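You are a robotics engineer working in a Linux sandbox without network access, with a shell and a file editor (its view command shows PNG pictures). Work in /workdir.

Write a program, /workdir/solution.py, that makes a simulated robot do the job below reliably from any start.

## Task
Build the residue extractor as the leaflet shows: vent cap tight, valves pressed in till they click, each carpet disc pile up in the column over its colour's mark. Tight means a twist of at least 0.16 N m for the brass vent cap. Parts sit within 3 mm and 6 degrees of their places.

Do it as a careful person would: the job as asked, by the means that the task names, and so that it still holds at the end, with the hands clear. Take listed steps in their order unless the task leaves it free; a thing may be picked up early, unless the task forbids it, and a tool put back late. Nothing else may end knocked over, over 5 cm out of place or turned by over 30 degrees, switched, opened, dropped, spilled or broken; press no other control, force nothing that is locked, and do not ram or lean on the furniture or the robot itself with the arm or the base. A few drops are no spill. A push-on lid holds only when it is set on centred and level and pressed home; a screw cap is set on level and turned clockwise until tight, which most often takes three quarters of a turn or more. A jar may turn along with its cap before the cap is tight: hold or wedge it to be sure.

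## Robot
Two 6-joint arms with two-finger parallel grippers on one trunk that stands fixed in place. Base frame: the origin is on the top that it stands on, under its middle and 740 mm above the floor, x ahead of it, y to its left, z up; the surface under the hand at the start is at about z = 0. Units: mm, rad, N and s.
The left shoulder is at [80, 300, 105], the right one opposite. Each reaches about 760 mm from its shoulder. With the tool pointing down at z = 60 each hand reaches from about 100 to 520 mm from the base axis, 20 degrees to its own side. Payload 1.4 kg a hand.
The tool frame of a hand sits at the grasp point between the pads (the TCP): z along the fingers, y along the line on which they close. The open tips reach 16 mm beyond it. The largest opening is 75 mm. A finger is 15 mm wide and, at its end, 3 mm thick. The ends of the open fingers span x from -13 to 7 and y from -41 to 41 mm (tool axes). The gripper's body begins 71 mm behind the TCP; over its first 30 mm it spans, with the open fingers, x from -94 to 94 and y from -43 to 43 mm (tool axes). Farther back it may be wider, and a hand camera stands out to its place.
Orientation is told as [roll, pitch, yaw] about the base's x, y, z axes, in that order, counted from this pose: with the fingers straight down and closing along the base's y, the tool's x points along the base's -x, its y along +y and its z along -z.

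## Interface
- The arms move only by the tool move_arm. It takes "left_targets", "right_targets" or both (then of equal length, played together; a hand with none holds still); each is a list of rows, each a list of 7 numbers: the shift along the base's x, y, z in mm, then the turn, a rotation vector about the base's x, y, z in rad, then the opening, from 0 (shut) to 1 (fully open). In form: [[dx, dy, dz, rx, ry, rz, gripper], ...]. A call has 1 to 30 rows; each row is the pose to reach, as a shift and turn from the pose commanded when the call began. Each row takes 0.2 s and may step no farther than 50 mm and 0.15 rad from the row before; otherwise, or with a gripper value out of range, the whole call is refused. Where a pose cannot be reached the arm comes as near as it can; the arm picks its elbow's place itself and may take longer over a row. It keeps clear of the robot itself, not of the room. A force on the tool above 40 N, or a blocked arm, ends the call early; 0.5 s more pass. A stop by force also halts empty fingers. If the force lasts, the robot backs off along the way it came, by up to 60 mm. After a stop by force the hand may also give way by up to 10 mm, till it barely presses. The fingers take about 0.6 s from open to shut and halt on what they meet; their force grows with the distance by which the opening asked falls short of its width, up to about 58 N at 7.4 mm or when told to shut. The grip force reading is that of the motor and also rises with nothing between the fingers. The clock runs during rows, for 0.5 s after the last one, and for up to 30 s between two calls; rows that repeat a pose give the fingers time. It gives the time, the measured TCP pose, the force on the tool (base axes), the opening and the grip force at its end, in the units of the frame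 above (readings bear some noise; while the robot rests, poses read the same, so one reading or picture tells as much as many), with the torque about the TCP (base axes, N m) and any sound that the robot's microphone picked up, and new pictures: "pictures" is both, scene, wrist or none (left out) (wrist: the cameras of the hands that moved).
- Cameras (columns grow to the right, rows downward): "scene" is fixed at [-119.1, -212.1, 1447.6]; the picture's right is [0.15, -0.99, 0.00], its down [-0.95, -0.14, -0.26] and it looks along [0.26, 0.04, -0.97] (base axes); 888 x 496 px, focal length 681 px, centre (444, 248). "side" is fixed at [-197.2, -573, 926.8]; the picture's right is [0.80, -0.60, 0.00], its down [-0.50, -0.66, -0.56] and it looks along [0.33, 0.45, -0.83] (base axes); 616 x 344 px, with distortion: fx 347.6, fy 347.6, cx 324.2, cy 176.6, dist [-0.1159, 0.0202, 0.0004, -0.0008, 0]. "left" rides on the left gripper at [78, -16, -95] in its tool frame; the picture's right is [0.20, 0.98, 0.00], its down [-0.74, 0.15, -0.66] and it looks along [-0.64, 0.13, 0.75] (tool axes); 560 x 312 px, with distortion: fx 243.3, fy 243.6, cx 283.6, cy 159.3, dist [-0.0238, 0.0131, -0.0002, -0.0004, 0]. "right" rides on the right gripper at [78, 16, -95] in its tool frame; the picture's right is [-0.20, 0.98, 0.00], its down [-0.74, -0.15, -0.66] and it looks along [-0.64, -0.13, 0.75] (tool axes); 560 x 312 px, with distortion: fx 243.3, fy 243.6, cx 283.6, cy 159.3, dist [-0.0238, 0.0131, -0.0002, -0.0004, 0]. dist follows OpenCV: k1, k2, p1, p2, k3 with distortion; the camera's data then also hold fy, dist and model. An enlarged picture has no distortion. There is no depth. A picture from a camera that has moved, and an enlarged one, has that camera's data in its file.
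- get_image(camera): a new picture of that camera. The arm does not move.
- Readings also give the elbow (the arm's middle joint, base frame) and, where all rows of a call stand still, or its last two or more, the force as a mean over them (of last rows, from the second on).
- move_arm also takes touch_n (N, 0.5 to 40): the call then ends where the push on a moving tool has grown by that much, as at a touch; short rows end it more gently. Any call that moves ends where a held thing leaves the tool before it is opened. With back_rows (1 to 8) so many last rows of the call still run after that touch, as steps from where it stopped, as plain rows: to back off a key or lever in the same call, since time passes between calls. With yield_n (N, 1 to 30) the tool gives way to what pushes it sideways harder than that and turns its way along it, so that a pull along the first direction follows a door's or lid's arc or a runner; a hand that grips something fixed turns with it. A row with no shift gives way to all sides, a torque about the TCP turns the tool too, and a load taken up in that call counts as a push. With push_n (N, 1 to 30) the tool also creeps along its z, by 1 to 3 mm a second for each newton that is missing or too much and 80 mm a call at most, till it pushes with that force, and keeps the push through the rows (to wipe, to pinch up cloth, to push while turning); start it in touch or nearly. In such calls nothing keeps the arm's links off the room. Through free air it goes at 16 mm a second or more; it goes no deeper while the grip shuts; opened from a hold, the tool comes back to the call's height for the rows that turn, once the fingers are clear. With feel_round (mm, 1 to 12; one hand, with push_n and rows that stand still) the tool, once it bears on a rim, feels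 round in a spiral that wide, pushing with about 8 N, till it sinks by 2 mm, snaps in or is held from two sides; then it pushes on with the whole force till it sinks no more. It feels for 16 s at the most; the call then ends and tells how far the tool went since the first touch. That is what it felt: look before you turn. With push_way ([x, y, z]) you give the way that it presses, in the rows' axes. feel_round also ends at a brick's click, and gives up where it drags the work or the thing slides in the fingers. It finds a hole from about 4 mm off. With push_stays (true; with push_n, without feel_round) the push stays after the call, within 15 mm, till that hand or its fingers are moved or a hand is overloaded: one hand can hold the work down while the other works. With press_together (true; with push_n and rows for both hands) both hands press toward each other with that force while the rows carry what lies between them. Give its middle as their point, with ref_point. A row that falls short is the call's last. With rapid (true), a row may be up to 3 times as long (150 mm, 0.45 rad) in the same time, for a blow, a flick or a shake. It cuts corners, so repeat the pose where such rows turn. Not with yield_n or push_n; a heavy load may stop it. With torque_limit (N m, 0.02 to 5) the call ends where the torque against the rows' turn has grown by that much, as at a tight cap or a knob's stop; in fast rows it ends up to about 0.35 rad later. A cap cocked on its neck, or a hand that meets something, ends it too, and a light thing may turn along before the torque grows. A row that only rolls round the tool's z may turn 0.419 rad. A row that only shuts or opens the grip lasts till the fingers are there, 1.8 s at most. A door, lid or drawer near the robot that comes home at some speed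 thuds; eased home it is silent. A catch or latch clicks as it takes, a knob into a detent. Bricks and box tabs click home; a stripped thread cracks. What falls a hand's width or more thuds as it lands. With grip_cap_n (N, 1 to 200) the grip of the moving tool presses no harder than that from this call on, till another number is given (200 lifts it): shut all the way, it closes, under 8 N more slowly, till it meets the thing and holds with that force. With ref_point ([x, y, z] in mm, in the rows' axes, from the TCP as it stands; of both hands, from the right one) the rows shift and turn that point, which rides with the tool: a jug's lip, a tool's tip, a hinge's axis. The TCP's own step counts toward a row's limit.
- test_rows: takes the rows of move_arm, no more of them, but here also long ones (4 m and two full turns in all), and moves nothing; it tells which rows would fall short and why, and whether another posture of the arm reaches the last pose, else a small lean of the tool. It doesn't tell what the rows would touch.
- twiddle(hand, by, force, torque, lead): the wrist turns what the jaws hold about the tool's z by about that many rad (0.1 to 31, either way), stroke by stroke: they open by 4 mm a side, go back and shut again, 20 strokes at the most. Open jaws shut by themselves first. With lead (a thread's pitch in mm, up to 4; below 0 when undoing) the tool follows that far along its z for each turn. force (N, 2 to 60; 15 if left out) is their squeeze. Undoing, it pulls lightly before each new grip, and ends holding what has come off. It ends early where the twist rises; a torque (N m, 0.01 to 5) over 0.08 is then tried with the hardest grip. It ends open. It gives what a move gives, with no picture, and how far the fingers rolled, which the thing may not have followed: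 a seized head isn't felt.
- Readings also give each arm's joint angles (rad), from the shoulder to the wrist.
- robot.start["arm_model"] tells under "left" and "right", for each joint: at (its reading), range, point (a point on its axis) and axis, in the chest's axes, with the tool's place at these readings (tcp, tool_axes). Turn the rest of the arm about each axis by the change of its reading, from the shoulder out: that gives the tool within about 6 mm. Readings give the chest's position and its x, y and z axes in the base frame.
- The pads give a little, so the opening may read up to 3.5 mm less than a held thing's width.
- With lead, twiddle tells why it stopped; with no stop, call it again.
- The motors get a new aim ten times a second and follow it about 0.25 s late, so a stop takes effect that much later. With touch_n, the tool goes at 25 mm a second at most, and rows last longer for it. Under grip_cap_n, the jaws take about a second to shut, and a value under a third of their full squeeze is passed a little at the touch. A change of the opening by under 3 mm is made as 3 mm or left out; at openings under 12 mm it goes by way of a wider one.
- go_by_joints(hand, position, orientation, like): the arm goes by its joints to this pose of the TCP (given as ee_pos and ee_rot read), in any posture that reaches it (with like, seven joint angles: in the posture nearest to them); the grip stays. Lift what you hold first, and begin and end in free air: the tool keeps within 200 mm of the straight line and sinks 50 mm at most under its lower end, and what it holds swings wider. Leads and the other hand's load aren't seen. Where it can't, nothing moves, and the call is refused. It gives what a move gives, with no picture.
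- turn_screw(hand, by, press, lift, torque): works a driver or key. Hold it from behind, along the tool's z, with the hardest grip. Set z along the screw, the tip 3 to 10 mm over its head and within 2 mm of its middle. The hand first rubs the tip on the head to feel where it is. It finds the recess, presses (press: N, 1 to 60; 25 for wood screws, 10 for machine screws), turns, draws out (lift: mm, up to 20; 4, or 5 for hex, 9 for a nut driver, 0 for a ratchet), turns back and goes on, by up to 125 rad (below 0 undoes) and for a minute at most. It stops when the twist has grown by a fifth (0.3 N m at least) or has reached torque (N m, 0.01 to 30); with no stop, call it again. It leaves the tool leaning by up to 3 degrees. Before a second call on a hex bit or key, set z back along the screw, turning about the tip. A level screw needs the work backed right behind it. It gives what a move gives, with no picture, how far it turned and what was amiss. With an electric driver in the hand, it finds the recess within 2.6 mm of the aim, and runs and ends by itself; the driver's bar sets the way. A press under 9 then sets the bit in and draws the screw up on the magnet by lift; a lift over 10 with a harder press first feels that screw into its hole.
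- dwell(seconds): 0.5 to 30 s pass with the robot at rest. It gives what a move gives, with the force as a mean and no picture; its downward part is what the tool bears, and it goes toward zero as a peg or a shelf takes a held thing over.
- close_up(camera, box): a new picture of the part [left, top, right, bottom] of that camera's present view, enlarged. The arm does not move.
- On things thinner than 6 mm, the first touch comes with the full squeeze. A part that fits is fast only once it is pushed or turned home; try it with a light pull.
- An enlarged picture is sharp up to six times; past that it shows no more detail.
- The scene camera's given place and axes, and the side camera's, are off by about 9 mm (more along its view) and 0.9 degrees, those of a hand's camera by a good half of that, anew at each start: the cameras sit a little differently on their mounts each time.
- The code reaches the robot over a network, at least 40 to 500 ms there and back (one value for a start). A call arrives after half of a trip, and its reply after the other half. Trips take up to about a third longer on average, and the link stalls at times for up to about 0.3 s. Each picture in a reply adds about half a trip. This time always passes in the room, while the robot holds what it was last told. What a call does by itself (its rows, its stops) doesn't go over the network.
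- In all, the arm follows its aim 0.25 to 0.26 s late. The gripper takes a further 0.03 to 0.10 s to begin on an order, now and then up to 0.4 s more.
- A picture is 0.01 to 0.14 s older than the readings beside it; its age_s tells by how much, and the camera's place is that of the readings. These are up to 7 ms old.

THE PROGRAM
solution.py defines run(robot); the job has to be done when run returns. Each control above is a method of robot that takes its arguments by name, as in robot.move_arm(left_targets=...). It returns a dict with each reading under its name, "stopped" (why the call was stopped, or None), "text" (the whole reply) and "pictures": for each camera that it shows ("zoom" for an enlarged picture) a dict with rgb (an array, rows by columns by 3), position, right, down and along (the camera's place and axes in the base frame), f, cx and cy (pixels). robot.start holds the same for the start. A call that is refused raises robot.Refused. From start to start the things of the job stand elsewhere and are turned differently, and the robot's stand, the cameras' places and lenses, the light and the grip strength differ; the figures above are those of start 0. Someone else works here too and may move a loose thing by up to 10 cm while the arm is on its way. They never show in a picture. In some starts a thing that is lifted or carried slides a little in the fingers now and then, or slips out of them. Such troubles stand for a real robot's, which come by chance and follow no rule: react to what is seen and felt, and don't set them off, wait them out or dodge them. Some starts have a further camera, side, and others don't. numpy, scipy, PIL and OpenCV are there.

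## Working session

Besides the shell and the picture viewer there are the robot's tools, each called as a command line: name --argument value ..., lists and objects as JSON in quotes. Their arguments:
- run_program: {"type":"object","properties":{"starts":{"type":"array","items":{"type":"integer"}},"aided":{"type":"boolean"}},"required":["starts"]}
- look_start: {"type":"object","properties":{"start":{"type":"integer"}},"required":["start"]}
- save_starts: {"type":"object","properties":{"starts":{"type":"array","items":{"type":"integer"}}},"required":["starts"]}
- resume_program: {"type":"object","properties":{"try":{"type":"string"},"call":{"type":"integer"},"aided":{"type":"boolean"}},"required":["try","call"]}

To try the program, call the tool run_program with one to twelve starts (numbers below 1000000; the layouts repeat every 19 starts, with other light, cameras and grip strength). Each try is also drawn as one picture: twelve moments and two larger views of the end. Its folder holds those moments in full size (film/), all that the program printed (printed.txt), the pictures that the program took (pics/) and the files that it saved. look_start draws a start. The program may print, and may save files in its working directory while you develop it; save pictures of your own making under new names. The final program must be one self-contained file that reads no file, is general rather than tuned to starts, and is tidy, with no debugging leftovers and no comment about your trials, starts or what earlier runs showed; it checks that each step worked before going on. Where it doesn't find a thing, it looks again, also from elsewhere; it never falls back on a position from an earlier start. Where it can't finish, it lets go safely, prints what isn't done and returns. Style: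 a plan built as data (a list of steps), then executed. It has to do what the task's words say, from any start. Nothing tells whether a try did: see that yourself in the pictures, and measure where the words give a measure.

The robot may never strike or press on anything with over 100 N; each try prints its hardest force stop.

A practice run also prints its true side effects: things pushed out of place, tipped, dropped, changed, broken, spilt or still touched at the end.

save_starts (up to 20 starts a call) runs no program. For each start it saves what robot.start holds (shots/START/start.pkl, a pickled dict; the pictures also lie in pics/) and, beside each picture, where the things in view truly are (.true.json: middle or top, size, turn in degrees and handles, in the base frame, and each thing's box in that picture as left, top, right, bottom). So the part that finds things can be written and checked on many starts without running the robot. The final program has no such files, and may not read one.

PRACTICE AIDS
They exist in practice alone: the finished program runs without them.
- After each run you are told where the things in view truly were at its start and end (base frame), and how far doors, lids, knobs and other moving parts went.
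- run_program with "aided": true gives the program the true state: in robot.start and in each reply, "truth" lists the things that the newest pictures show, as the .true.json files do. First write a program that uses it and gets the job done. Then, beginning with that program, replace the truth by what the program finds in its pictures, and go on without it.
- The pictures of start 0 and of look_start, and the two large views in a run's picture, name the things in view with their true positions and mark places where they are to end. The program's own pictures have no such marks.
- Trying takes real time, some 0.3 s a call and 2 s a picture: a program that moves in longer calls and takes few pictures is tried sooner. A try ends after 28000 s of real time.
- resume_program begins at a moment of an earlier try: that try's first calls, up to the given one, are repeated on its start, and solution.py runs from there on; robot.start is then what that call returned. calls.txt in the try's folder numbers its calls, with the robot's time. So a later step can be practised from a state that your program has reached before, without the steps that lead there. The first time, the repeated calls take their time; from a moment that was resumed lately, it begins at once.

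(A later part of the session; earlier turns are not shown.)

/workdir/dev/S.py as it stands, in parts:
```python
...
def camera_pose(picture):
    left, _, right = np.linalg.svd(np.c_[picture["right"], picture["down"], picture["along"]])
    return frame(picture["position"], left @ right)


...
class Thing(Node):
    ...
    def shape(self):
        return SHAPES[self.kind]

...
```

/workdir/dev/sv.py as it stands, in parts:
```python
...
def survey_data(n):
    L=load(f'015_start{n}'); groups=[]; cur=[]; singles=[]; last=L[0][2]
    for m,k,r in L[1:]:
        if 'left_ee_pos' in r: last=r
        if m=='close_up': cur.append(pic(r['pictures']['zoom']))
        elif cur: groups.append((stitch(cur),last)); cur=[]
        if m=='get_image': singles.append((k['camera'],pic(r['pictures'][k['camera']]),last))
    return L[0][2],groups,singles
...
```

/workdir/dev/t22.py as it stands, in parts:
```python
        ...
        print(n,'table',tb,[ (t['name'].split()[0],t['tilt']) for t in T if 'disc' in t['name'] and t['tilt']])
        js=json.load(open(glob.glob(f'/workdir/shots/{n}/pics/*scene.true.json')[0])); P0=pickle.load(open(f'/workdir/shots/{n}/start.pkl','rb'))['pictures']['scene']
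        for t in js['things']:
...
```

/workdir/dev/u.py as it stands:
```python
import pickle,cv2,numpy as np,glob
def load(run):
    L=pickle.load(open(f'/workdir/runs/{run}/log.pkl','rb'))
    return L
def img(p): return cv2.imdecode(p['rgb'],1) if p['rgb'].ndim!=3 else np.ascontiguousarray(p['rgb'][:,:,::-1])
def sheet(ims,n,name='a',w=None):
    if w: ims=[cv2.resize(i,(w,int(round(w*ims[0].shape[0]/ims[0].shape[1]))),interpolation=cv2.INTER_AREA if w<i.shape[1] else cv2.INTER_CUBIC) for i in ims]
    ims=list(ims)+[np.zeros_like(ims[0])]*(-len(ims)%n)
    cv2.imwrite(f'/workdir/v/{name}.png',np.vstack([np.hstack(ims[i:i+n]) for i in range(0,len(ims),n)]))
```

```bash
cd /workdir/src; cat p10_scout.py; cat ../dev/d1.py; cat ../solution.py; cat ../dev/build.py ../dev/sh.py
```

```text
# ----------------------------------------------------------- finding the things

STOCK = {"base": 1, "leaflet": 1, "rack": 1, "lid": 1, "plate": 1, "strip": 1,
         "cap": 1, "valve": 4, "column": 4, "disc": 4, "vial": 4}
SURE_MERIT = 0.48


@dataclass
class Sighting:
    """A resting pose with its sigmas, and the fit that began there (seen: in the camera's frame)."""
    merit: float
    kind: str
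    start: np.ndarray
    sigmas: list
    camera: Node
    seen: np.ndarray
    fit: Fit

    @property
    def pose(self):
        return self.camera.pose @ self.seen


class Scout:
    """Searches the table, first with the fixed cameras and then with those of the hands."""

    def __init__(self, cell):
        self.cell, self.leads, self.looks = cell, [], np.zeros(len(SPOTS))

    def missing(self):
        return [kind for kind, count in STOCK.items() if len(self.cell.all_of(kind)) < count]

    def is_taken(self, shape, pose):
        """Whether a shape at this pose would stand inside something else."""
        balls = carry_balls(pose, shape.balls)
        balls[:, :3] = (balls[:, :3] + carry(pose, shape.middle)) / 2
        return Solids.join([STAND] + [thing.solids for thing in self.cell.things]).clearance(balls) < -1.5

    def footing(self, kind, pose, eye):
        """A resting pose, raised onto any flat thing that lies under it, and its sigmas."""
        shape = SHAPES[kind]
        if kind not in RESTING_TILTS:
            return pose, [5, 5, 0.15, 0.002, 0.002, 0.05]
        centre = carry(pose, shape.middle)
        flats = Solids.join([thing.solids for thing in self.cell.all_of("plate", "strip", "foot")])
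        probe = np.array([[*centre[:2], 1.0, 0]])
        if flats.clearance(probe + [0, 0, 3, 0]) < 0:
            pose = shifted(pose, (eye - centre) * 7.5 / (eye - centre)[2])
        if flats.clearance(probe) < (14 if abs(pose[2, 2]) > 0.9 else shape.radius):
            return pose, [4, 4, 3.5, 0.22, 0.22, 0.15]
        return pose, [4, 4, 0.25, 0.015, 0.015, 0.1]

    def sightings(self, view, kinds, spots):
        """What shows of these kinds of things near the spots."""
        blockers, found = self.cell.blockers(view, None, 10.0), []
        pixels, depths = view.project(spots + UP * 15)
        spots = spots[view.inside(pixels, -10) & (depths > 50) & (depths < view.focal / 0.3)]
        clear = spots[~blockers.hide(spots + UP * 24, view.eye)]
        for kind in kinds:
            shape, tried = SHAPES[kind], 0
            near = busy_spots(view, clear, kind) if kind in RESTING_TILTS and len(clear) else spots
            for pose in likely_poses(view, kind, near) if len(near) and len(clear) else ():
                pose, sigmas = self.footing(kind, pose, view.eye)
                if tried >= 12 or self.is_taken(shape, pose) or not has_its_colours(view, shape, pose, blockers):
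                    continue
                tried += 1
                prior = np.diag(np.square(np.add(sigmas, [0, 0, 0.04 * shape.radius, 0.01, 0.01, 0])))
                fit = fit_shape(view, shape, pose, prior, blockers, 1)
                whole = Trace(view, shape, fit.pose, NOTHING, cropped=False)
                merit = fit.merit * min(1.0, 0.3 + fit.count / max(len(whole), 40))
                if merit > 0.33 and has_its_colours(view, shape, fit.pose, blockers):
                    seen = inverse(view.camera.pose) @ fit.pose
                    found.append(Sighting(merit, kind, pose, sigmas, view.camera, seen, fit))
        return found

    def adopt(self, sightings, least=SURE_MERIT):
        """Takes the best sightings for what is missing, and keeps the weaker ones as leads."""
        for sighting in sorted(sightings, key=lambda s: (s.kind in ("strip", "vial"), -s.merit)):
            kind, shape = sighting.kind, SHAPES[sighting.kind]
            if kind not in self.missing() or self.is_taken(shape, sighting.pose):
                continue
            if sighting.merit < least:
                self.leads.append((sighting.merit, kind, carry(sighting.pose, shape.middle)))
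                continue
            thing = Thing(self.cell.filter, kind, sighting.start, [30, 30, *sighting.sigmas[2:]])
            fit = replace(sighting.fit, twist=twist_between(thing.pose, sighting.pose, thing.centre))
            self.cell.filter.absorb(thing, sighting.camera, shape, fit)
            self.cell.things.append(thing)

    def sweep(self, name, wanted=True):
        """Searches the wanted spots that a camera has in sight, tile by tile."""
        cell, view = self.cell, self.cell.picture(name)
        cell.take_bearings(view)
        self.adopt(self.sightings(view, [kind for kind in self.missing() if kind not in RESTING_TILTS], SPOTS), 0.42)
        kinds, found = [kind for kind in self.missing() if kind in RESTING_TILTS], []
        pixels, depths = view.project(SPOTS + UP * 20)
        todo = np.flatnonzero(wanted & view.inside(pixels, 8) & (depths > 60) & (depths < view.focal / 0.3))
        todo = todo[~cell.blockers(view, None, 20.0).hide(SPOTS[todo] + UP * 24, view.eye)]
        while kinds and len(todo):
            first = todo[np.argmin(pixels[todo] @ [0.3, 1])]
            scale = view.focal / depths[first]
            tile = view.size / np.clip(1.5 / scale, 1, 5)
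            margin = min(36 * scale, tile[1] / 4)
            band = todo[np.abs(pixels[todo, 1] - pixels[first, 1] - tile[1] / 2 + margin) <= tile[1] / 2 - margin + 1]
            corner = np.array([max(pixels[band, 0].min(), pixels[first, 0] - tile[0] + 2 * margin), pixels[first, 1]])
            corner = np.clip(corner - margin, 0, view.size - tile)
            inner = (np.clip(np.abs(pixels[todo] - corner - tile / 2) - tile / 2 + margin - 1, 0, None) == 0)
            inner |= np.abs(pixels[todo] - view.size / 2) > view.size / 2 - margin
            done = (inner & (np.abs(pixels[todo] - corner - tile / 2) < tile / 2)).all(1) | (todo == first)
            found += self.sightings(cell.picture(name, np.r_[corner, corner + tile]), kinds, SPOTS[todo[done]])
            self.looks[todo[done]] += 1
            todo = todo[~done]
        self.adopt(found)

    def confirm(self, name, thing):
        """Checks a small part in an enlarged picture; a part that isn't there is forgotten."""
        cell = self.cell
        view = cell.zoom(name, thing.points, 14)
        if cell.observe(view, thing) < 0.45 or not has_its_colours(view, thing.shape, thing.pose,
                                                                  cell.blockers(view, thing)):
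            cell.things.remove(thing)
            self.examine(name, thing.centre)
        else:
            thing.confirmed = True
            self.note_pile(view, thing)

    def examine(self, name, point):
        """Takes a close look at one place for any small part that is missing."""
        cell, kinds = self.cell, [kind for kind in self.missing() if kind in RESTING_TILTS]
        known = len(cell.things)
        view = cell.zoom(name, np.array([point * [1, 1, 0], point * [1, 1, 0] + UP * 50]), 32)
        self.adopt(self.sightings(view, kinds, SPOTS[norm(SPOTS[:, :2] - point[:2], axis=1) < 35]), 0.38)
        for thing in cell.things[known:]:
            thing.confirmed = True
            self.note_pile(view, thing)
        self.leads = [lead for lead in self.leads if norm(lead[2][:2] - point[:2]) > 25]

    def note_pile(self, view, thing):
        if thing.kind == "disc":
            top, flank, _ = patch_colours(view, thing.shape, thing.pose, self.cell.blockers(view, thing))
            thing.pile = next((pile for pile in (top, thing.pile, flank) if pile is not None), None)

    def inspect(self, hand):
        """Checks whatever is still in doubt and lies in good sight of a hand's camera."""
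        cell, view = self.cell, self.cell.picture(hand.name)
        cell.find_fingers(hand, view)
        for thing in cell.take_bearings(view):
            thing.confirmed = True
        for thing in sorted(cell.things, key=lambda thing: norm(thing.centre - view.eye)):
            if norm(thing.centre - view.eye) < 520 and not thing.confirmed and cell.share_in_sight(view, thing) > 0.85:
                if thing.small:
                    self.confirm(hand.name, thing)
                elif thing.kind != "foot" and not cell.observe(cell.zoom(hand.name, thing.points, 20), thing):
                    cell.things.remove(thing)

    def visit(self, point):
        """Brings the nearer hand that can see a point to it, and returns that hand."""
        for hand in sorted(self.cell.hands, key=lambda hand: norm(arm_root(hand.side) - point)):
            self.cell.park(self.cell.other(hand))
            if self.cell.face(hand, point):
                self.inspect(hand)
                return hand
        return None

    def survey(self):
        cell = self.cell
        for swivels in ((0.9, 1.3), (-0.3, -0.25)):
            if self.missing():
                for hand, swivel in zip(cell.hands, swivels):
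                    cell.park(hand, swivel)
                self.sweep("scene", self.looks == 0)
        for hand, swivel in itertools.product(cell.hands, (0, -0.7, 0.6)):
            if {"base", "leaflet"} & set(self.missing()):
                cell.park(cell.other(hand))
                cell.travel(hand, np.array([hand.side * swivel, -0.35, 1.55, 1.45, 0, 0]), ceiling=PARTS_HEIGHT)
                self.sweep(hand.name, False)
        if not cell.all_of("base"):
            raise Trouble("the extractor's base was not found")
        for hand in cell.hands:
            cell.park(cell.other(hand))
            for roll in (0.0, -0.9, 0.9):
                if cell.face(hand, cell.all_of("base")[0].centre, lambda joints, eyes: np.abs(joints[:, 5] - roll)):
                    self.inspect(hand)
            cell.find_fingers(hand, cell.zoom(hand.name, carry(hand.pose, [[0, 45, 15], [0, -45, 15], [0, 0, -20]])))
        self.complete()

    def complete(self, visits=14):
        """Goes on looking till every thing is found and confirmed."""
        cell, visited = self.cell, []
        for _ in range(visits):
            doubts = [thing.centre for thing in cell.things if not thing.confirmed and thing.kind in HOLDS]
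            leads = [point for _, kind, point in sorted(self.leads, key=lambda lead: -lead[0]) if kind in self.missing()]
            points = [point for point in doubts + leads[:1] if all(norm(point - past) > 30 for past in visited)]
            if not points and not set(self.missing()) & set(HOLDS):
                return
            point = points[0] if points else self.least_searched()
            visited.append(point)
            hand = self.visit(point)
            if hand and set(self.missing()) & set(HOLDS):
                for _, kind, lead in self.leads:
                    if kind in self.missing() and norm(lead - point) < 100:
                        self.examine(hand.name, lead)
                self.sweep(hand.name, norm(SPOTS - point, axis=1) < 260)
            self.leads = [lead for lead in self.leads if norm(lead[2] - point) > 30]
            self.looks[norm(SPOTS - point, axis=1) < 100] += 1

    def least_searched(self):
        """The place among the known things around which the least has been searched."""
        known = np.array([thing.centre for thing in self.cell.things if thing.kind in HOLDS])
        apart = norm(SPOTS[:, None, :2] - known[:, :2], axis=2).min(1)
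        free = Solids.join([STAND] + [thing.solids for thing in self.cell.things if thing.kind in ("base", "leaflet")])
        worth = 0.15 ** self.looks * np.exp(-(apart / 170) ** 2) * (free.heights(SPOTS + UP * 5).max(0).min(0) > 5)
        near = norm(SPOTS[::3, None] - SPOTS, axis=2) < 70
        return SPOTS[::3][np.argmax(worth[::3] * (near @ worth))] + UP * 15
import pickle,cv2,numpy as np,glob,time,json,os,traceback,functools
import S
from S import *
from u import sheet
cv2.setNumThreads(1)
np.set_printoptions(suppress=True,linewidth=200,precision=2)
TAP=None
def fmt(x):
    if isinstance(x,(float,np.floating)): return f'{x:.2f}'
    if isinstance(x,S.Thing): return f'{x.kind}@{x.centre.round().astype(int).tolist()}'.replace(' ','')
    if isinstance(x,S.Hand): return x.name
    if isinstance(x,np.ndarray): return str(x.round(2)) if x.size<=7 else (f'T{x[:3,3].round(1)}z{x[:3,2].round(2)}' if x.shape==(4,4) else f'<{x.shape}>')
    if isinstance(x,(list,tuple)): return '['+' '.join(map(fmt,x[:8]))+']'
    if isinstance(x,(str,int,bool,type(None),np.bool_,np.integer)): return str(x)
    return '<'+type(x).__name__+'>'
def say(*a):
    s=' '.join(map(fmt,a))
    if TAP: print(f'[{TAP.n} {TAP.t:.0f}s]',s,file=TAP.out)
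    else: print(s)
S.say=say
def draw(v,items,scale=1,im=None):
    if im is None: im=cv2.resize(np.ascontiguousarray(v.image[:,:,::-1]),None,fx=scale,fy=scale,interpolation=cv2.INTER_CUBIC)
    for it in items:
        sh,T=it[:2]; col=it[2] if len(it)>2 else (0,0,255); bl=it[3] if len(it)>3 else NOTHING
        for p in Trace(v,sh,T,bl,4/scale**.5,2000).pixels: cv2.circle(im,tuple(np.round(((p+.5)*scale-.5)*16).astype(int)),7,col,-1,cv2.LINE_AA,4)
    return im
def label(im,s,y=16,col=(0,255,255)):
    cv2.putText(im,s,(4,y),0,.5,(0,0,0),3); cv2.putText(im,s,(4,y),0,.5,col,1); return im
def truthpose(t):
    n=t['name'].split()[-1]; c=np.array(t['centre']); R=turn(2,np.radians(t['yaw']))
    if n=='valve' or t['tilt']: R=R@turn(1,np.radians(t['tilt']))
    return n,frame(c)@R@frame([0,0,-t['size'][2]/2])
def truth_of(layout): return json.load(open(f'/workdir/shots/{layout%19}/pics/000_scene.true.json'))['things']
class Tap:
    def __init__(s,robot):
        global TAP; TAP=s; s.r=robot; s.start=robot.start; s.Refused=robot.Refused; s.n=0; s.t=0; s.log=[]; s.truth=robot.start.get('truth')
        for d in ('dbg','snap'): os.makedirs(d,exist_ok=True)
        s.out=open('out.txt','w',buffering=1); s.t0=time.time()
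    def __getattr__(s,m):
        def f(**k):
            r=getattr(s.r,m)(**k); s.n+=1; s.t=r.get('time_s',s.t); s.last=r; s.log.append((m,k,{a:b for a,b in r.items() if a!='pictures'}))
            if r.get('truth'): s.truth=r['truth']
            ex=[l for l in r['text'].split('\n') if not l.startswith(('left','right','time_s','chest'))] if m not in('close_up','get_image') else []
            if r['stopped'] or ex: say('  !',m,r['stopped'],ex)
            return r
        return f
    def dump(s): say('cpu',time.process_time(),'wall',time.time()-s.t0); pickle.dump(s.log,open('log.pkl','wb'))
S.View.__getstate__=lambda s:{k:v for k,v in s.__dict__.items() if k not in('image','smooth','levels','dbg')}
S.Cell.__getstate__=lambda s:{k:v for k,v in s.__dict__.items() if k!='robot'}
_pic=S.Cell.picture
def picture(self,name,box=None):
    v=_pic(self,name,box)
    if TAP: pickle.dump((self,name),open(f'snap/{TAP.n:04d}.pkl','wb')); v.n=TAP.n; v.name=name
    return v
S.Cell.picture=picture
def rundir(run): return glob.glob(f'/workdir/runs/{run}*')[0]
def snap(run,n):
    d=rundir(run); c,name=pickle.load(open(f'{d}/snap/{n:04d}.pkl','rb')); f=glob.glob(f'{d}/pics/{n:03d}_*.png')[0]
    p=json.load(open(f[:-3]+'json')); p['rgb']=cv2.imread(f)[:,:,::-1]; v=View(p,c.lenses[name].camera); v.name=name; return c,v
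def overlay(view,shape,pose,blockers,text,good):
    if not TAP or not hasattr(view,'n'): return
    if not hasattr(view,'dbg'): view.dbg=None; view.lab=0
    view.dbg=draw(view,[(shape,pose,(0,0,255) if good else (255,0,0),blockers)],728/view.size[0],view.dbg); view.lab+=1
    label(view.dbg,f'{view.n} {text}',16*view.lab); cv2.imwrite(f'dbg/{view.n:04d}.jpg',view.dbg)
_fit=S.Cell.fit
def fit(self,view,thing,*a,**k):
    f=_fit(self,view,thing,*a,**k)
    if f.count:
        overlay(view,thing.shape,f.pose,self.blockers(view,thing),f'{thing.kind} {f.merit:.2f} s{f.surprise:.0f}',f.merit>.4)
        say('      fit',getattr(view,'name',''),thing.kind,f'm {f.merit:.2f} w {f.weakest:.2f} n {f.count} sur {f.surprise:.0f} f {view.focal:.0f}',(f.twist*[1,1,1,57.3,57.3,57.3]).round(1))
    return f
S.Cell.fit=fit
def traced(cls,*names,indent='  ',result=False):
    for name in names:
        def wrap(fn,name=name):
            @functools.wraps(fn)
            def g(self,*a,**k):
                if not result: say(indent+name,*a,*k.values())
                r=fn(self,*a,**k)
                if result: say(indent+name,*a,'->',r)
                return r
            return g
        setattr(cls,name,wrap(getattr(cls,name)))
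_s=S.Scout.sightings
def sightings(self,view,kinds,spots):
    f=_s(self,view,kinds,spots)
    for x in sorted(f,key=lambda x:-x.merit)[:8]: overlay(view,SHAPES[x.kind],x.pose,NOTHING,f'{x.kind}? {x.merit:.2f}',x.merit>.48)
    if f: say('    sightings',*[f'{x.kind}{x.merit:.2f}@{carry(x.pose,SHAPES[x.kind].middle)[:2].round().astype(int).tolist()}'.replace(' ','') for x in sorted(f,key=lambda x:-x.merit)[:6]])
    return f
S.Scout.sightings=sightings
traced(S.Scout,'sweep','confirm','examine','inspect','visit'); traced(S.Cell,'face',result=True)
def compare(c,layout):
    for tt in truth_of(layout):
        k,p=truthpose(tt); t=min(c.all_of(k),key=lambda t:norm(t.centre-tt['centre']),default=None)
        if t is None: say('  MISSING',tt['name'],tt['centre']); continue
        e=t.centre-tt['centre']; a=np.degrees(angle_between(t.pose[:3,2],p[:3,2]))
        say('  BAD' if norm(e)>4 or a>8 else '  ok ',tt['name'],tt['centre'],tt['tilt'],'err',e.round(1),a,'conf',t.confirmed,tint_of(t.pile) if t.pile is not None else '')
def start_number(): return int(os.getcwd().split('start')[-1].split('_')[0])
import sys; sys.path.insert(0,'/workdir/dev')
from d1 import *
def run(robot):
    tap=Tap(robot); c=Cell(tap); s=Scout(c)
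    try: s.survey()
    except Exception: say(traceback.format_exc())
    finally:
        say('missing',s.missing(),'unconfirmed',[t for t in c.things if not t.confirmed]); compare(c,start_number()); pickle.dump(s,open('scout.pkl','wb')); tap.dump()
import glob,sys
def source(): return '\n\n'.join(open(f).read() for f in sorted(glob.glob('/workdir/src/p*.py'),key=lambda f:int(f.split('/p')[-1].split('_')[0])))
if __name__=='__main__':
    open('/workdir/dev/S.py','w').write(source())
    if len(sys.argv)>1: open('/workdir/solution.py','w').write(source())
import sys,cv2,glob
from u import sheet
n=int(sys.argv[1]); ims=[]
for a in sys.argv[2:]:
    if '_' in a: run=glob.glob(f'/workdir/runs/{a}*')[0]; continue
    f=glob.glob(f'{run}/dbg/{int(a):04d}.jpg') or glob.glob(f'{run}/pics/{int(a):03d}_*.png'); ims.append(cv2.resize(cv2.imread(f[0]),(728,406)))
sheet(ims,n,'a',w=min(728,1800//n))
```

```bash
cd /workdir/dev; cat e0.py x11.py; ls /workdir/runs; cat u.py | head -60
```

```text
from d0 import *
import d0
def setup(robot):
    tap=Tap(robot); c=Cell(tap)
    def add(k,p,s): t=Thing(c.filter,k,p,s); c.things.append(t); return t
    c.add=add
    add('base',frame([289.8,-109.8,0])@turn(2,-np.pi/2),[1,1,.1,.001,.001,.01]); add('cap',frame([468,124.6,0]),[3,3,.2,.005,.005,.1]); add('plate',frame([319,157.6,0]),[2,2,.1,.001,.001,.02])
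    for t in json.load(open(glob.glob('/workdir/shots/0/pics/*scene.true.json')[0]))['things']:
        th=add(*truthpose(t),[1,1,.3,.005,.005,.02] if t['tilt']!=27 else [2,2,2,.3,.3,.3]); th.colour=t['name'].split()[0]
    return tap,c
def of(c,k): return [t for t in c.things if t.kind==k]
def look(c,h,things,pts=None,margin=8):
    if pts is None: pts=np.vstack([carry(t.pose,t.shape.balls[:,:3]) for t in things if t.shape.radius<50] or [carry(things[0].pose,things[0].shape.balls[:,:3])])
    v=c.zoom(h.name,h.lens,pts,margin)
    return [c.observe(v,t) for t in things]
def aimed(h,p,pitch,spin=0):
    az=math.atan2(p[1]-300*h.side,p[0]-60); return frame(p)@turn(2,az)@turn(1,-math.radians(pitch))@turn(2,math.radians(spin))@frame(axes=FINGERS_DOWN)
def calib(c):
    for h in c.hands:
        c.find_fingers(h,h.lens)
        s=h.side
        for p,pitch,spin in (([400,-110+s*150,170],35,0),([330,-110+s*120,150],25,-40*s),([420,-110+s*200,150],35,40*s)):
            c.travel(h,solve_joints(s,aimed(h,np.array(p),pitch,spin)))
            v=c.zoom(h.name,h.lens,np.array([[0,0,0.]]),1e4); c.find_fingers(h,v)
            for t in c.things[:5]:
                if t.shape.radius>50: c.observe(v,t)
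        c.find_fingers(h,c.zoom(h.name,h.lens,carry(h.pose,[[0,45,15],[0,-45,15],[0,0,-20]])))
        park(c,h)
def park(c,h): c.travel(h,np.r_[h.side*.6,FOLDED[1:]])
_p=S.Hand.pulse
def pulse(h,ch):
    q=h.wrist.joints; _p(h,ch); say('      pulse',(ch*1000).round(1),((h.wrist.joints-q)*1000).round(1))
S.Hand.pulse=pulse
def miss(t,goal,round_=True):
    p=t.pose; tip=p[:3,3]
    if round_: return tip,np.r_[goal[:3,3]-tip,rotation_vector(swing(p[:3,2],goal[:3,2]))]
    return tip,twist_between(p,goal,tip)
def level(t):
    p=t.pose
    if t.kind not in('rack','lid') and abs(p[2,2])<.97: p=p@turn(2,math.atan2(p[2,1],p[2,0]))
    return p
def plan(c,t,goal,rise,hands=None,wo=()):
    best=(math.inf,)
    for h in hands or c.hands:
        sp=Space(c,h,[t]); sp.other=arm_balls(-h.side,np.r_[-h.side*.6,FOLDED[1:]],75); g=grips_of(t.kind)
        if t.kind=='cap' and goal[2,3]>50: g=[x for x in g if abs(x.lean)<.01]
        r=best_carry(Berth(sp,t.kind,level(t),g,40,(8,4)),Berth(sp,t.kind,goal,g,rise,(5,2.5)))
        if r[1]: say('plan',h.name,r[0],'lean',math.degrees(r[1].lean),r[1].pose[:3,3].round(1))
        if r[0]<best[0]: best=(r[0],h,*r[1:])
    return best[1:]
def pick(c,h,t,grip,st,squeeze=20,lift=True):
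    c.travel(h,solve_joints(h.side,shifted(st.pose,st.offset)),st.opening); p0=t.pose
    def target():
        if t.kind in('rack','lid'): return t.pose@inverse(p0)@st.pose
        return nudged(st.pose,np.r_[t.centre-carry(p0,t.middle),rotation_vector(swing(p0[:3,2],t.pose[:3,2]))],carry(p0,t.middle))
    look(c,h,[t]); h.glide(h.line(target())); look(c,h,[t],carry(h.pose,[[0,20,25],[0,-20,25],[0,0,-5]]) if t.shape.radius>50 else None)
    e=twist_between(h.pose,target(),h.pose[:3,3]); say('at grasp',e[:3])
    h.steer(lambda:(h.pose[:3,3],twist_between(h.pose,target(),h.pose[:3,3])),np.diag([1,1,1,25,25,25.]))
    r=h.set_fingers(0,squeeze); say('closed',h.opening,r[h.name+'_finger_force'],'local',(inverse(h.pose)@t.pose)[:3,3]-inverse(grip.pose)[:3,3])
    h.load,h.load_width=t,grip.width; t.put(t.pose,[1.2,1.5,1.2,.03,.05,.03],h.wrist)
    if lift: h.glide(h.line(shifted(h.pose,st.offset)),hold=1); say("lifted",h.opening)
def release(c,h,t,opening,parent,offset=UP*35):
    h.set_fingers(opening); h.load,h.load_width=None,0; t.put(t.pose,[1.5,1.5,4,.04,.04,.02],parent)
    h.glide(h.line(shifted(h.pose,offset)),hold=2)
def truth(tap,k):
    for t in tap.truth or []:
        if k in t['name']: say('   truth',t['name'],t['centre'],t['yaw'],t['tilt'])
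def checkpoint(c,name):
    r=c.robot; c.robot=None; a=c.__dict__.pop('add',None); pickle.dump(c,open(f'cp_{name}.pkl','wb')); c.robot=r; say('CHECKPOINT',name,r.n)
def resume(robot,run,name):
    tap=Tap(robot); c=pickle.load(open(f'/workdir/runs/{run}/cp_{name}.pkl','rb')); c.robot=tap; return tap,c
def rd(c,h):
    r=[x for m,k,x in c.robot.log if h.name+'_force' in x][-1]; return np.array(r[h.name+'_force']),np.array(r[h.name+'_moment'])
def seatpose(t,par,local):
    g=par.pose@local
    if t.kind in('rack','lid') and g[:3,0]@t.pose[:3,0]<0: g=g@turn(2,np.pi)
    return g
def servo(c,h,t,par,local,marks,height=3,first=14):
    """local: pose of the part at the entry, in the parent's frame"""
    rnd=t.kind not in('rack','lid')
    def pts(): return np.vstack([carry(t.pose,t.shape.balls[:,:3]),carry(par.pose@local,[[0,0,-15],[15,15,0],[-15,-15,0]])])
    if first:
        look(c,h,marks+[t],margin=1e4)
        if rnd: look(c,h,[t]+marks[-1:],pts(),3)
        tip,e=miss(t,shifted(seatpose(t,par,local),UP*height),rnd); say('hover miss',e[:3],np.degrees(e[3:]),'local',t.local[:3,3],np.degrees(rotation_vector(t.local[:3,:3])))
        h.glide(h.line(nudged(h.pose,e,tip)))
    def ms():
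        g=seatpose(t,par,local); v=joint_twists(h.side,h.joints,t.pose[:3,3])[:3,1]; return miss(t,shifted(g,v/v[2]*height),rnd)
    v=joint_twists(h.side,h.joints,t.pose[:3,3])[:3,1]; M=np.eye(6); M[:2,2]=-v[:2]/v[2]
    W=np.diag(1/np.array((.35,.35,1.3,.03,.03,.1) if rnd else (.35,.35,1.3,.02,.012,.004)))@M
    for i in range(5):
        look(c,h,marks+[t],pts(),14); tip,e=ms(); say('miss',(M@e)[:3],np.degrees(e[3:]))
        if np.abs(W@e).max()<1.4: break
        h.steer(ms,W)
def down(c,h,t,par,local,depth,rnd=True,marks=()):
    v=joint_twists(h.side,h.joints,t.pose[:3,3])[:3,1]; z=t.pose[2,3]-seatpose(t,par,local)[2,3]; dq=np.eye(6)[1]*(z+min(depth,5))/-v[2]
    h.glide(spaced(h.joints,h.joints+dq,.008),free=False)
    say('entered',(t.pose[:3,3]-seatpose(t,par,local)[:3,3]),*rd(c,h),(dq*1000).round())
    look(c,h,list(marks)+[t],margin=16); say('   seen',(t.pose[:3,3]-seatpose(t,par,local)[:3,3]))
    if depth>5:
        tip,e=miss(t,shifted(seatpose(t,par,local),-UP*depth),rnd); h.glide(h.line(nudged(h.pose,e,tip),5),free=False)
        say('down',(t.pose[:3,3]-seatpose(t,par,local)[:3,3]),*rd(c,h))
def bring(c,t,par,local,depth,marks,hands=None,rise=14,squeeze=20):
    say('=====',t.kind,t.centre); h,g,s0,s1=plan(c,t,shifted(par.pose@local,-UP*depth),depth+rise,hands)
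    if norm(c.other(h).joints[1:]-FOLDED[1:])>.2: park(c,c.other(h))
    pick(c,h,t,g,s0,squeeze); c.travel(h,solve_joints(h.side,shifted(s1.pose,s1.offset)))
    servo(c,h,t,par,local,marks); return h,s1
def put(c,t,par,local,depth,marks,over=2,hands=None,squeeze=20):
    h,s1=bring(c,t,par,local,depth,marks,hands,squeeze=squeeze); down(c,h,t,par,local,depth+over,t.shape.radius<50,marks)
    release(c,h,t,s1.opening,par,UP*min(35,depth+14)); look(c,h,marks+[t],margin=25); say('seated',(inverse(par.pose@local)@t.pose)[:3,3],(inverse(par.pose@local)@t.pose)[:3,2]); truth(c.robot,t.kind)
    h.glide(h.line(shifted(h.pose,UP*15)),hold=1) if t.kind!='disc' and t.kind!='column' else 0
    return h
import sys,traceback,os; sys.path.insert(0,'/workdir/dev')
from e0 import *
def captest(c,squeeze):
    L,h=c.hands; B=c.things[0]; cap=of(c,'cap')[0]
    goal=frame([388,-135,0]); _,g,s0,s1=plan(c,cap,goal,40,[L]); pick(c,L,cap,g,s0); c.travel(L,solve_joints(L.side,shifted(s1.pose,s1.offset)))
    look(c,L,[B,cap],margin=60); tip,e=miss(cap,shifted(goal,-UP*1)); L.glide(L.line(nudged(L.pose,e,tip)),free=False); release(c,L,cap,s1.opening,None); look(c,L,[cap])
    loc=frame(STUB); bring(c,cap,B,loc,6,[B],[h],squeeze=squeeze); down(c,h,cap,B,loc,10); grip=inverse(cap.pose)@h.pose; total=0; tight=0
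    def at(q6):
        T=cap.pose@grip if not h.load else B.pose@frame([140,0,(inverse(B.pose)@cap.pose)[2,3]])@grip
        T=frame(T[:3,3],T[:3,:3]); piv=carry(B.pose,STUB); T=nudged(T,np.r_[0,0,0,rotation_vector(swing(T[:3,2],-UP))],T[:3,3])
        P=np.array([nudged(T,np.array([0,0,0,0,0,a]),piv) for a in np.arange(0,6.283,.03)]); Q=solve_joints(h.side,P)
        return np.array([Q[np.nanargmin(abs(Q[:,5]-a))] for a in q6])
    for s in range(9):
        while h.joints[5]<1.6 and tight<4:
            q0=h.joints[5]; r=h.glide(at(spaced([q0],[min(1.75,q0+(.45 if total>11 else 3.5))],.13)[:,0]),free=False,force=-UP*3,relax=False,hold=2); total+=h.joints[5]-q0
            lag=(h.aim-h.wrist.joints); say('turn',total,'lag',(lag*1000).round(),*rd(c,h),h.opening)
            tight+=lag[5]>.04
        h.set_fingers(42); h.load,h.load_width=None,0; cap.put(B.pose@frame([140,0,82]),[.3,.3,3,.01,.01,.01],B); look(c,h,[B,cap],margin=20); say('cap',(inverse(B.pose)@cap.pose)[:3,3],(inverse(B.pose)@cap.pose)[:3,2])
        if tight>=4: break
        h.glide(at(spaced([h.joints[5]],[-1.7],.13)[:,0])); say('regrip miss',(inverse(cap.pose@grip)@h.pose)[:3,3],cap.pose[:3,3]-(h.pose@inverse(grip))[:3,3])
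        h.set_fingers(0,squeeze); h.load,h.load_width=cap,27.4; cap.put(cap.pose,[1,1,1,.01,.01,.01],h.wrist)
def press(c,t,lid):
    h=c.hands[1]; top=carry(t.pose,[0,0,34]); pt=np.array([5.5,0,15.5]); T=aimed(h,top,16)@frame(-pt)
    if norm(c.other(h).joints[1:]-FOLDED[1:])>.2: park(c,c.other(h))
    c.travel(h,solve_joints(h.side,shifted(T,UP*20)),8); look(c,h,[lid,t],margin=40)
    T=aimed(h,carry(t.pose,[0,0,34]),16)@frame(-pt); h.glide(h.line(shifted(T,UP*2))); look(c,h,[lid,t],margin=30); say('over',carry(inverse(t.pose)@h.pose,pt),'valve',(inverse(lid.pose)@t.pose)[:3,3])
    q=solve_joints(h.side,shifted(T,-UP*1))
    for F in (4,8,12,16,20,25,30):
        r=h.glide([q],free=False,force=-UP*F,point=pt,relax=False,hold=2); say('press',F,carry(inverse(t.pose)@h.pose,pt),*rd(c,h),((h.aim-h.wrist.joints)*1000).round())
        if 'click' in r['text']: break
    h.glide(h.line(shifted(h.pose,UP*20)),free=False); t.put(t.pose,[1,1,4,.03,.03,.01],lid); look(c,h,[lid,t],margin=30); say('valve',(inverse(lid.pose)@t.pose)[:3,3],(inverse(lid.pose)@t.pose)[:3,2]); truth(c.robot,'valve')
def run(robot):
    tap,c=setup(robot); n=int(os.getcwd().split('start')[-1])//19
    try:
        for p,y in (([156,97,9.5],-82),([254,38,9.5],-170)): c.add('valve',frame(p)@turn(2,np.radians(y))@turn(1,np.pi/2)@frame([0,0,-17]),[3,3,.3,.01,.01,.15])
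        L,R=c.hands; B=c.things[0]; calib(c); checkpoint(c,'calib')
        if n==0: captest(c,15)
        if n==1:
            rack=of(c,'rack')[0]; put(c,rack,B,frame([0,0,TANK_RIM]),TANK_RIM-DECK,[B],squeeze=40); checkpoint(c,'rack')
            for x,t in zip(STATIONS,of(c,'vial')): put(c,t,rack,frame([x,0,RACK_RIM]),14,[B,rack],over=0); checkpoint(c,f'vial{x}')
        if n>=2:
            lid=of(c,'lid')[0]; put(c,lid,B,frame([0,0,TANK_RIM]),8,[B],squeeze=40); checkpoint(c,'lid')
            v=of(c,'valve')[0]; put(c,v,lid,frame([-20,0,PORT_TOP]),9,[B,lid],hands=[c.hands[n%2]]); checkpoint(c,'valve'); press(c,v,lid); checkpoint(c,'pressed')
            k=of(c,'column')[2]; put(c,k,v,frame([0,0,34]),13,[lid,v]); checkpoint(c,'column')
            d=of(c,'disc')[2]; put(c,d,k,frame([0,0,CUP_RIM]),3,[lid,k],over=1,squeeze=10); checkpoint(c,'disc')
    except Exception: say(traceback.format_exc())
    finally: tap.dump()
002_start0
003_start0
003_start19
003_start38
004_start0
005_start0
006_start0
007_start0
007_start19
008_start0
008_start19
009_start0
010_start0
011_start0
011_start19
011_start38
011_start57
012_start0
012_start19
012_start38
012_start57
013_start0
013_start19
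013_start38
013_start57
013_start76
013_start95
014_start76
015_start1
015_start10
015_start2
015_start3
015_start4
015_start5
015_start6
015_start7
015_start8
015_start9
016_start114
016_start116
016_start118
016_start121
016_start124
016_start131
import pickle,cv2,numpy as np,glob
def load(run):
    L=pickle.load(open(f'/workdir/runs/{run}/log.pkl','rb'))
    return L
def img(p): return cv2.imdecode(p['rgb'],1) if p['rgb'].ndim!=3 else np.ascontiguousarray(p['rgb'][:,:,::-1])
def sheet(ims,n,name='a',w=None):
    if w: ims=[cv2.resize(i,(w,int(round(w*ims[0].shape[0]/ims[0].shape[1]))),interpolation=cv2.INTER_AREA if w<i.shape[1] else cv2.INTER_CUBIC) for i in ims]
    ims=list(ims)+[np.zeros_like(ims[0])]*(-len(ims)%n)
    cv2.imwrite(f'/workdir/v/{name}.png',np.vstack([np.hstack(ims[i:i+n]) for i in range(0,len(ims),n)]))
```

View /workdir/start0/pics/000_scene.png

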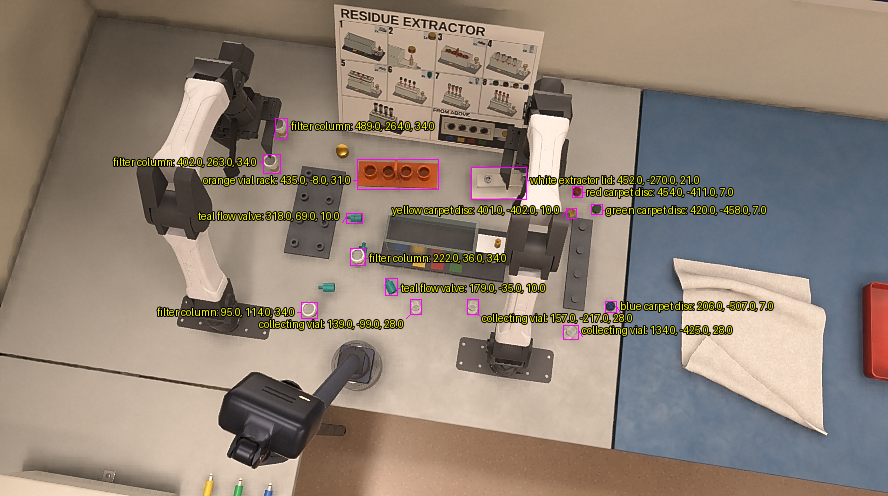

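```bash
cd /workdir/dev; cat > t40.py <<'E'
import pickle,cv2,numpy as np,sys
from u import sheet
ims=[]
for n in range(19):
    s=pickle.load(open(f'/workdir/shots/{n}/start.pkl','rb')); p=s['pictures']['scene']
    im=cv2.resize(np.ascontiguousarray(p['rgb'][:,:,::-1]),(600,335),interpolation=cv2.INTER_AREA); cv2.putText(im,str(n),(5,25),0,.9,(0,255,255),2); ims.append(im)
    print(n,np.round(p['position']),round(p['f']),p['rgb'].shape[:2],'side' in s['pictures'],np.round(s['left_ee_pos']),np.round(s['right_ee_pos']))
sheet(ims[:9],3,'a'); sheet(ims[9:],3,'b')
E
python t40.py; ls /workdir/shots
```

```text
0 [-119. -212. 1448.] 681 (496, 888) True [400. 292. 114.] [ 399. -293.  123.]
1 [ 231. -193. 1096.] 519 (496, 888) True [399. 292. 116.] [ 400. -293.  122.]
2 [ -61. -266. 1164.] 589 (496, 888) True [399. 292. 124.] [ 400. -293.  126.]
3 [ 104. -183. 1125.] 681 (496, 888) True [400. 292. 115.] [ 399. -293.  122.]
4 [  -5. -115. 1174.] 609 (496, 888) True [401. 293. 114.] [ 187. -626.  117.]
5 [ 331. -222. 1432.] 630 (496, 888) True [400. 291. 115.] [ 401. -293.  122.]
6 [   9.   64. 1056.] 544 (496, 888) True [397. 293. 124.] [ 400. -293.  123.]
7 [-235. -823. 1080.] 681 (496, 888) True [400. 292. 115.] [ 399. -292.  122.]
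8 [ 615. -208. 1025.] 562 (496, 888) True [398. 293. 106.] [ 400. -293.  124.]
9 [  83.   80. 1055.] 558 (496, 888) True [399. 292. 115.] [ 399. -293.  122.]
10 [ 265. -422. 1100.] 496 (496, 888) True [400. 292. 115.] [ 401. -292.  122.]
11 [-154. -152. 1198.] 654 (496, 888) True [400. 293. 115.] [ 400. -293.  123.]
12 [ -99.  -61. 1381.] 681 (496, 888) True [399. 292. 115.] [ 400. -292.  122.]
13 [ -98. -183. 1410.] 681 (496, 888) True [399. 291. 116.] [ 399. -294.  124.]
14 [ -37.  -89. 1154.] 681 (496, 888) True [399. 293. 115.] [ 400. -292.  122.]
15 [-1.000e+00  1.300e+02  1.099e+03] 678 (496, 888) True [399. 292. 115.] [ 401. -293.  122.]
16 [ -22. -301. 1097.] 598 (496, 888) True [400. 293. 116.] [ 181. -529.  124.]
17 [ 190. -293. 1101.] 527 (496, 888) True [390. 220. 124.] [ 401. -292.  123.]
18 [ 268. -556. 1383.] 681 (496, 888) True [398. 293. 112.] [ 400. -292.  122.]
0
1
10
11
12
13
14
15
16
17
18
2
3
4
5
6
7
8
9
```

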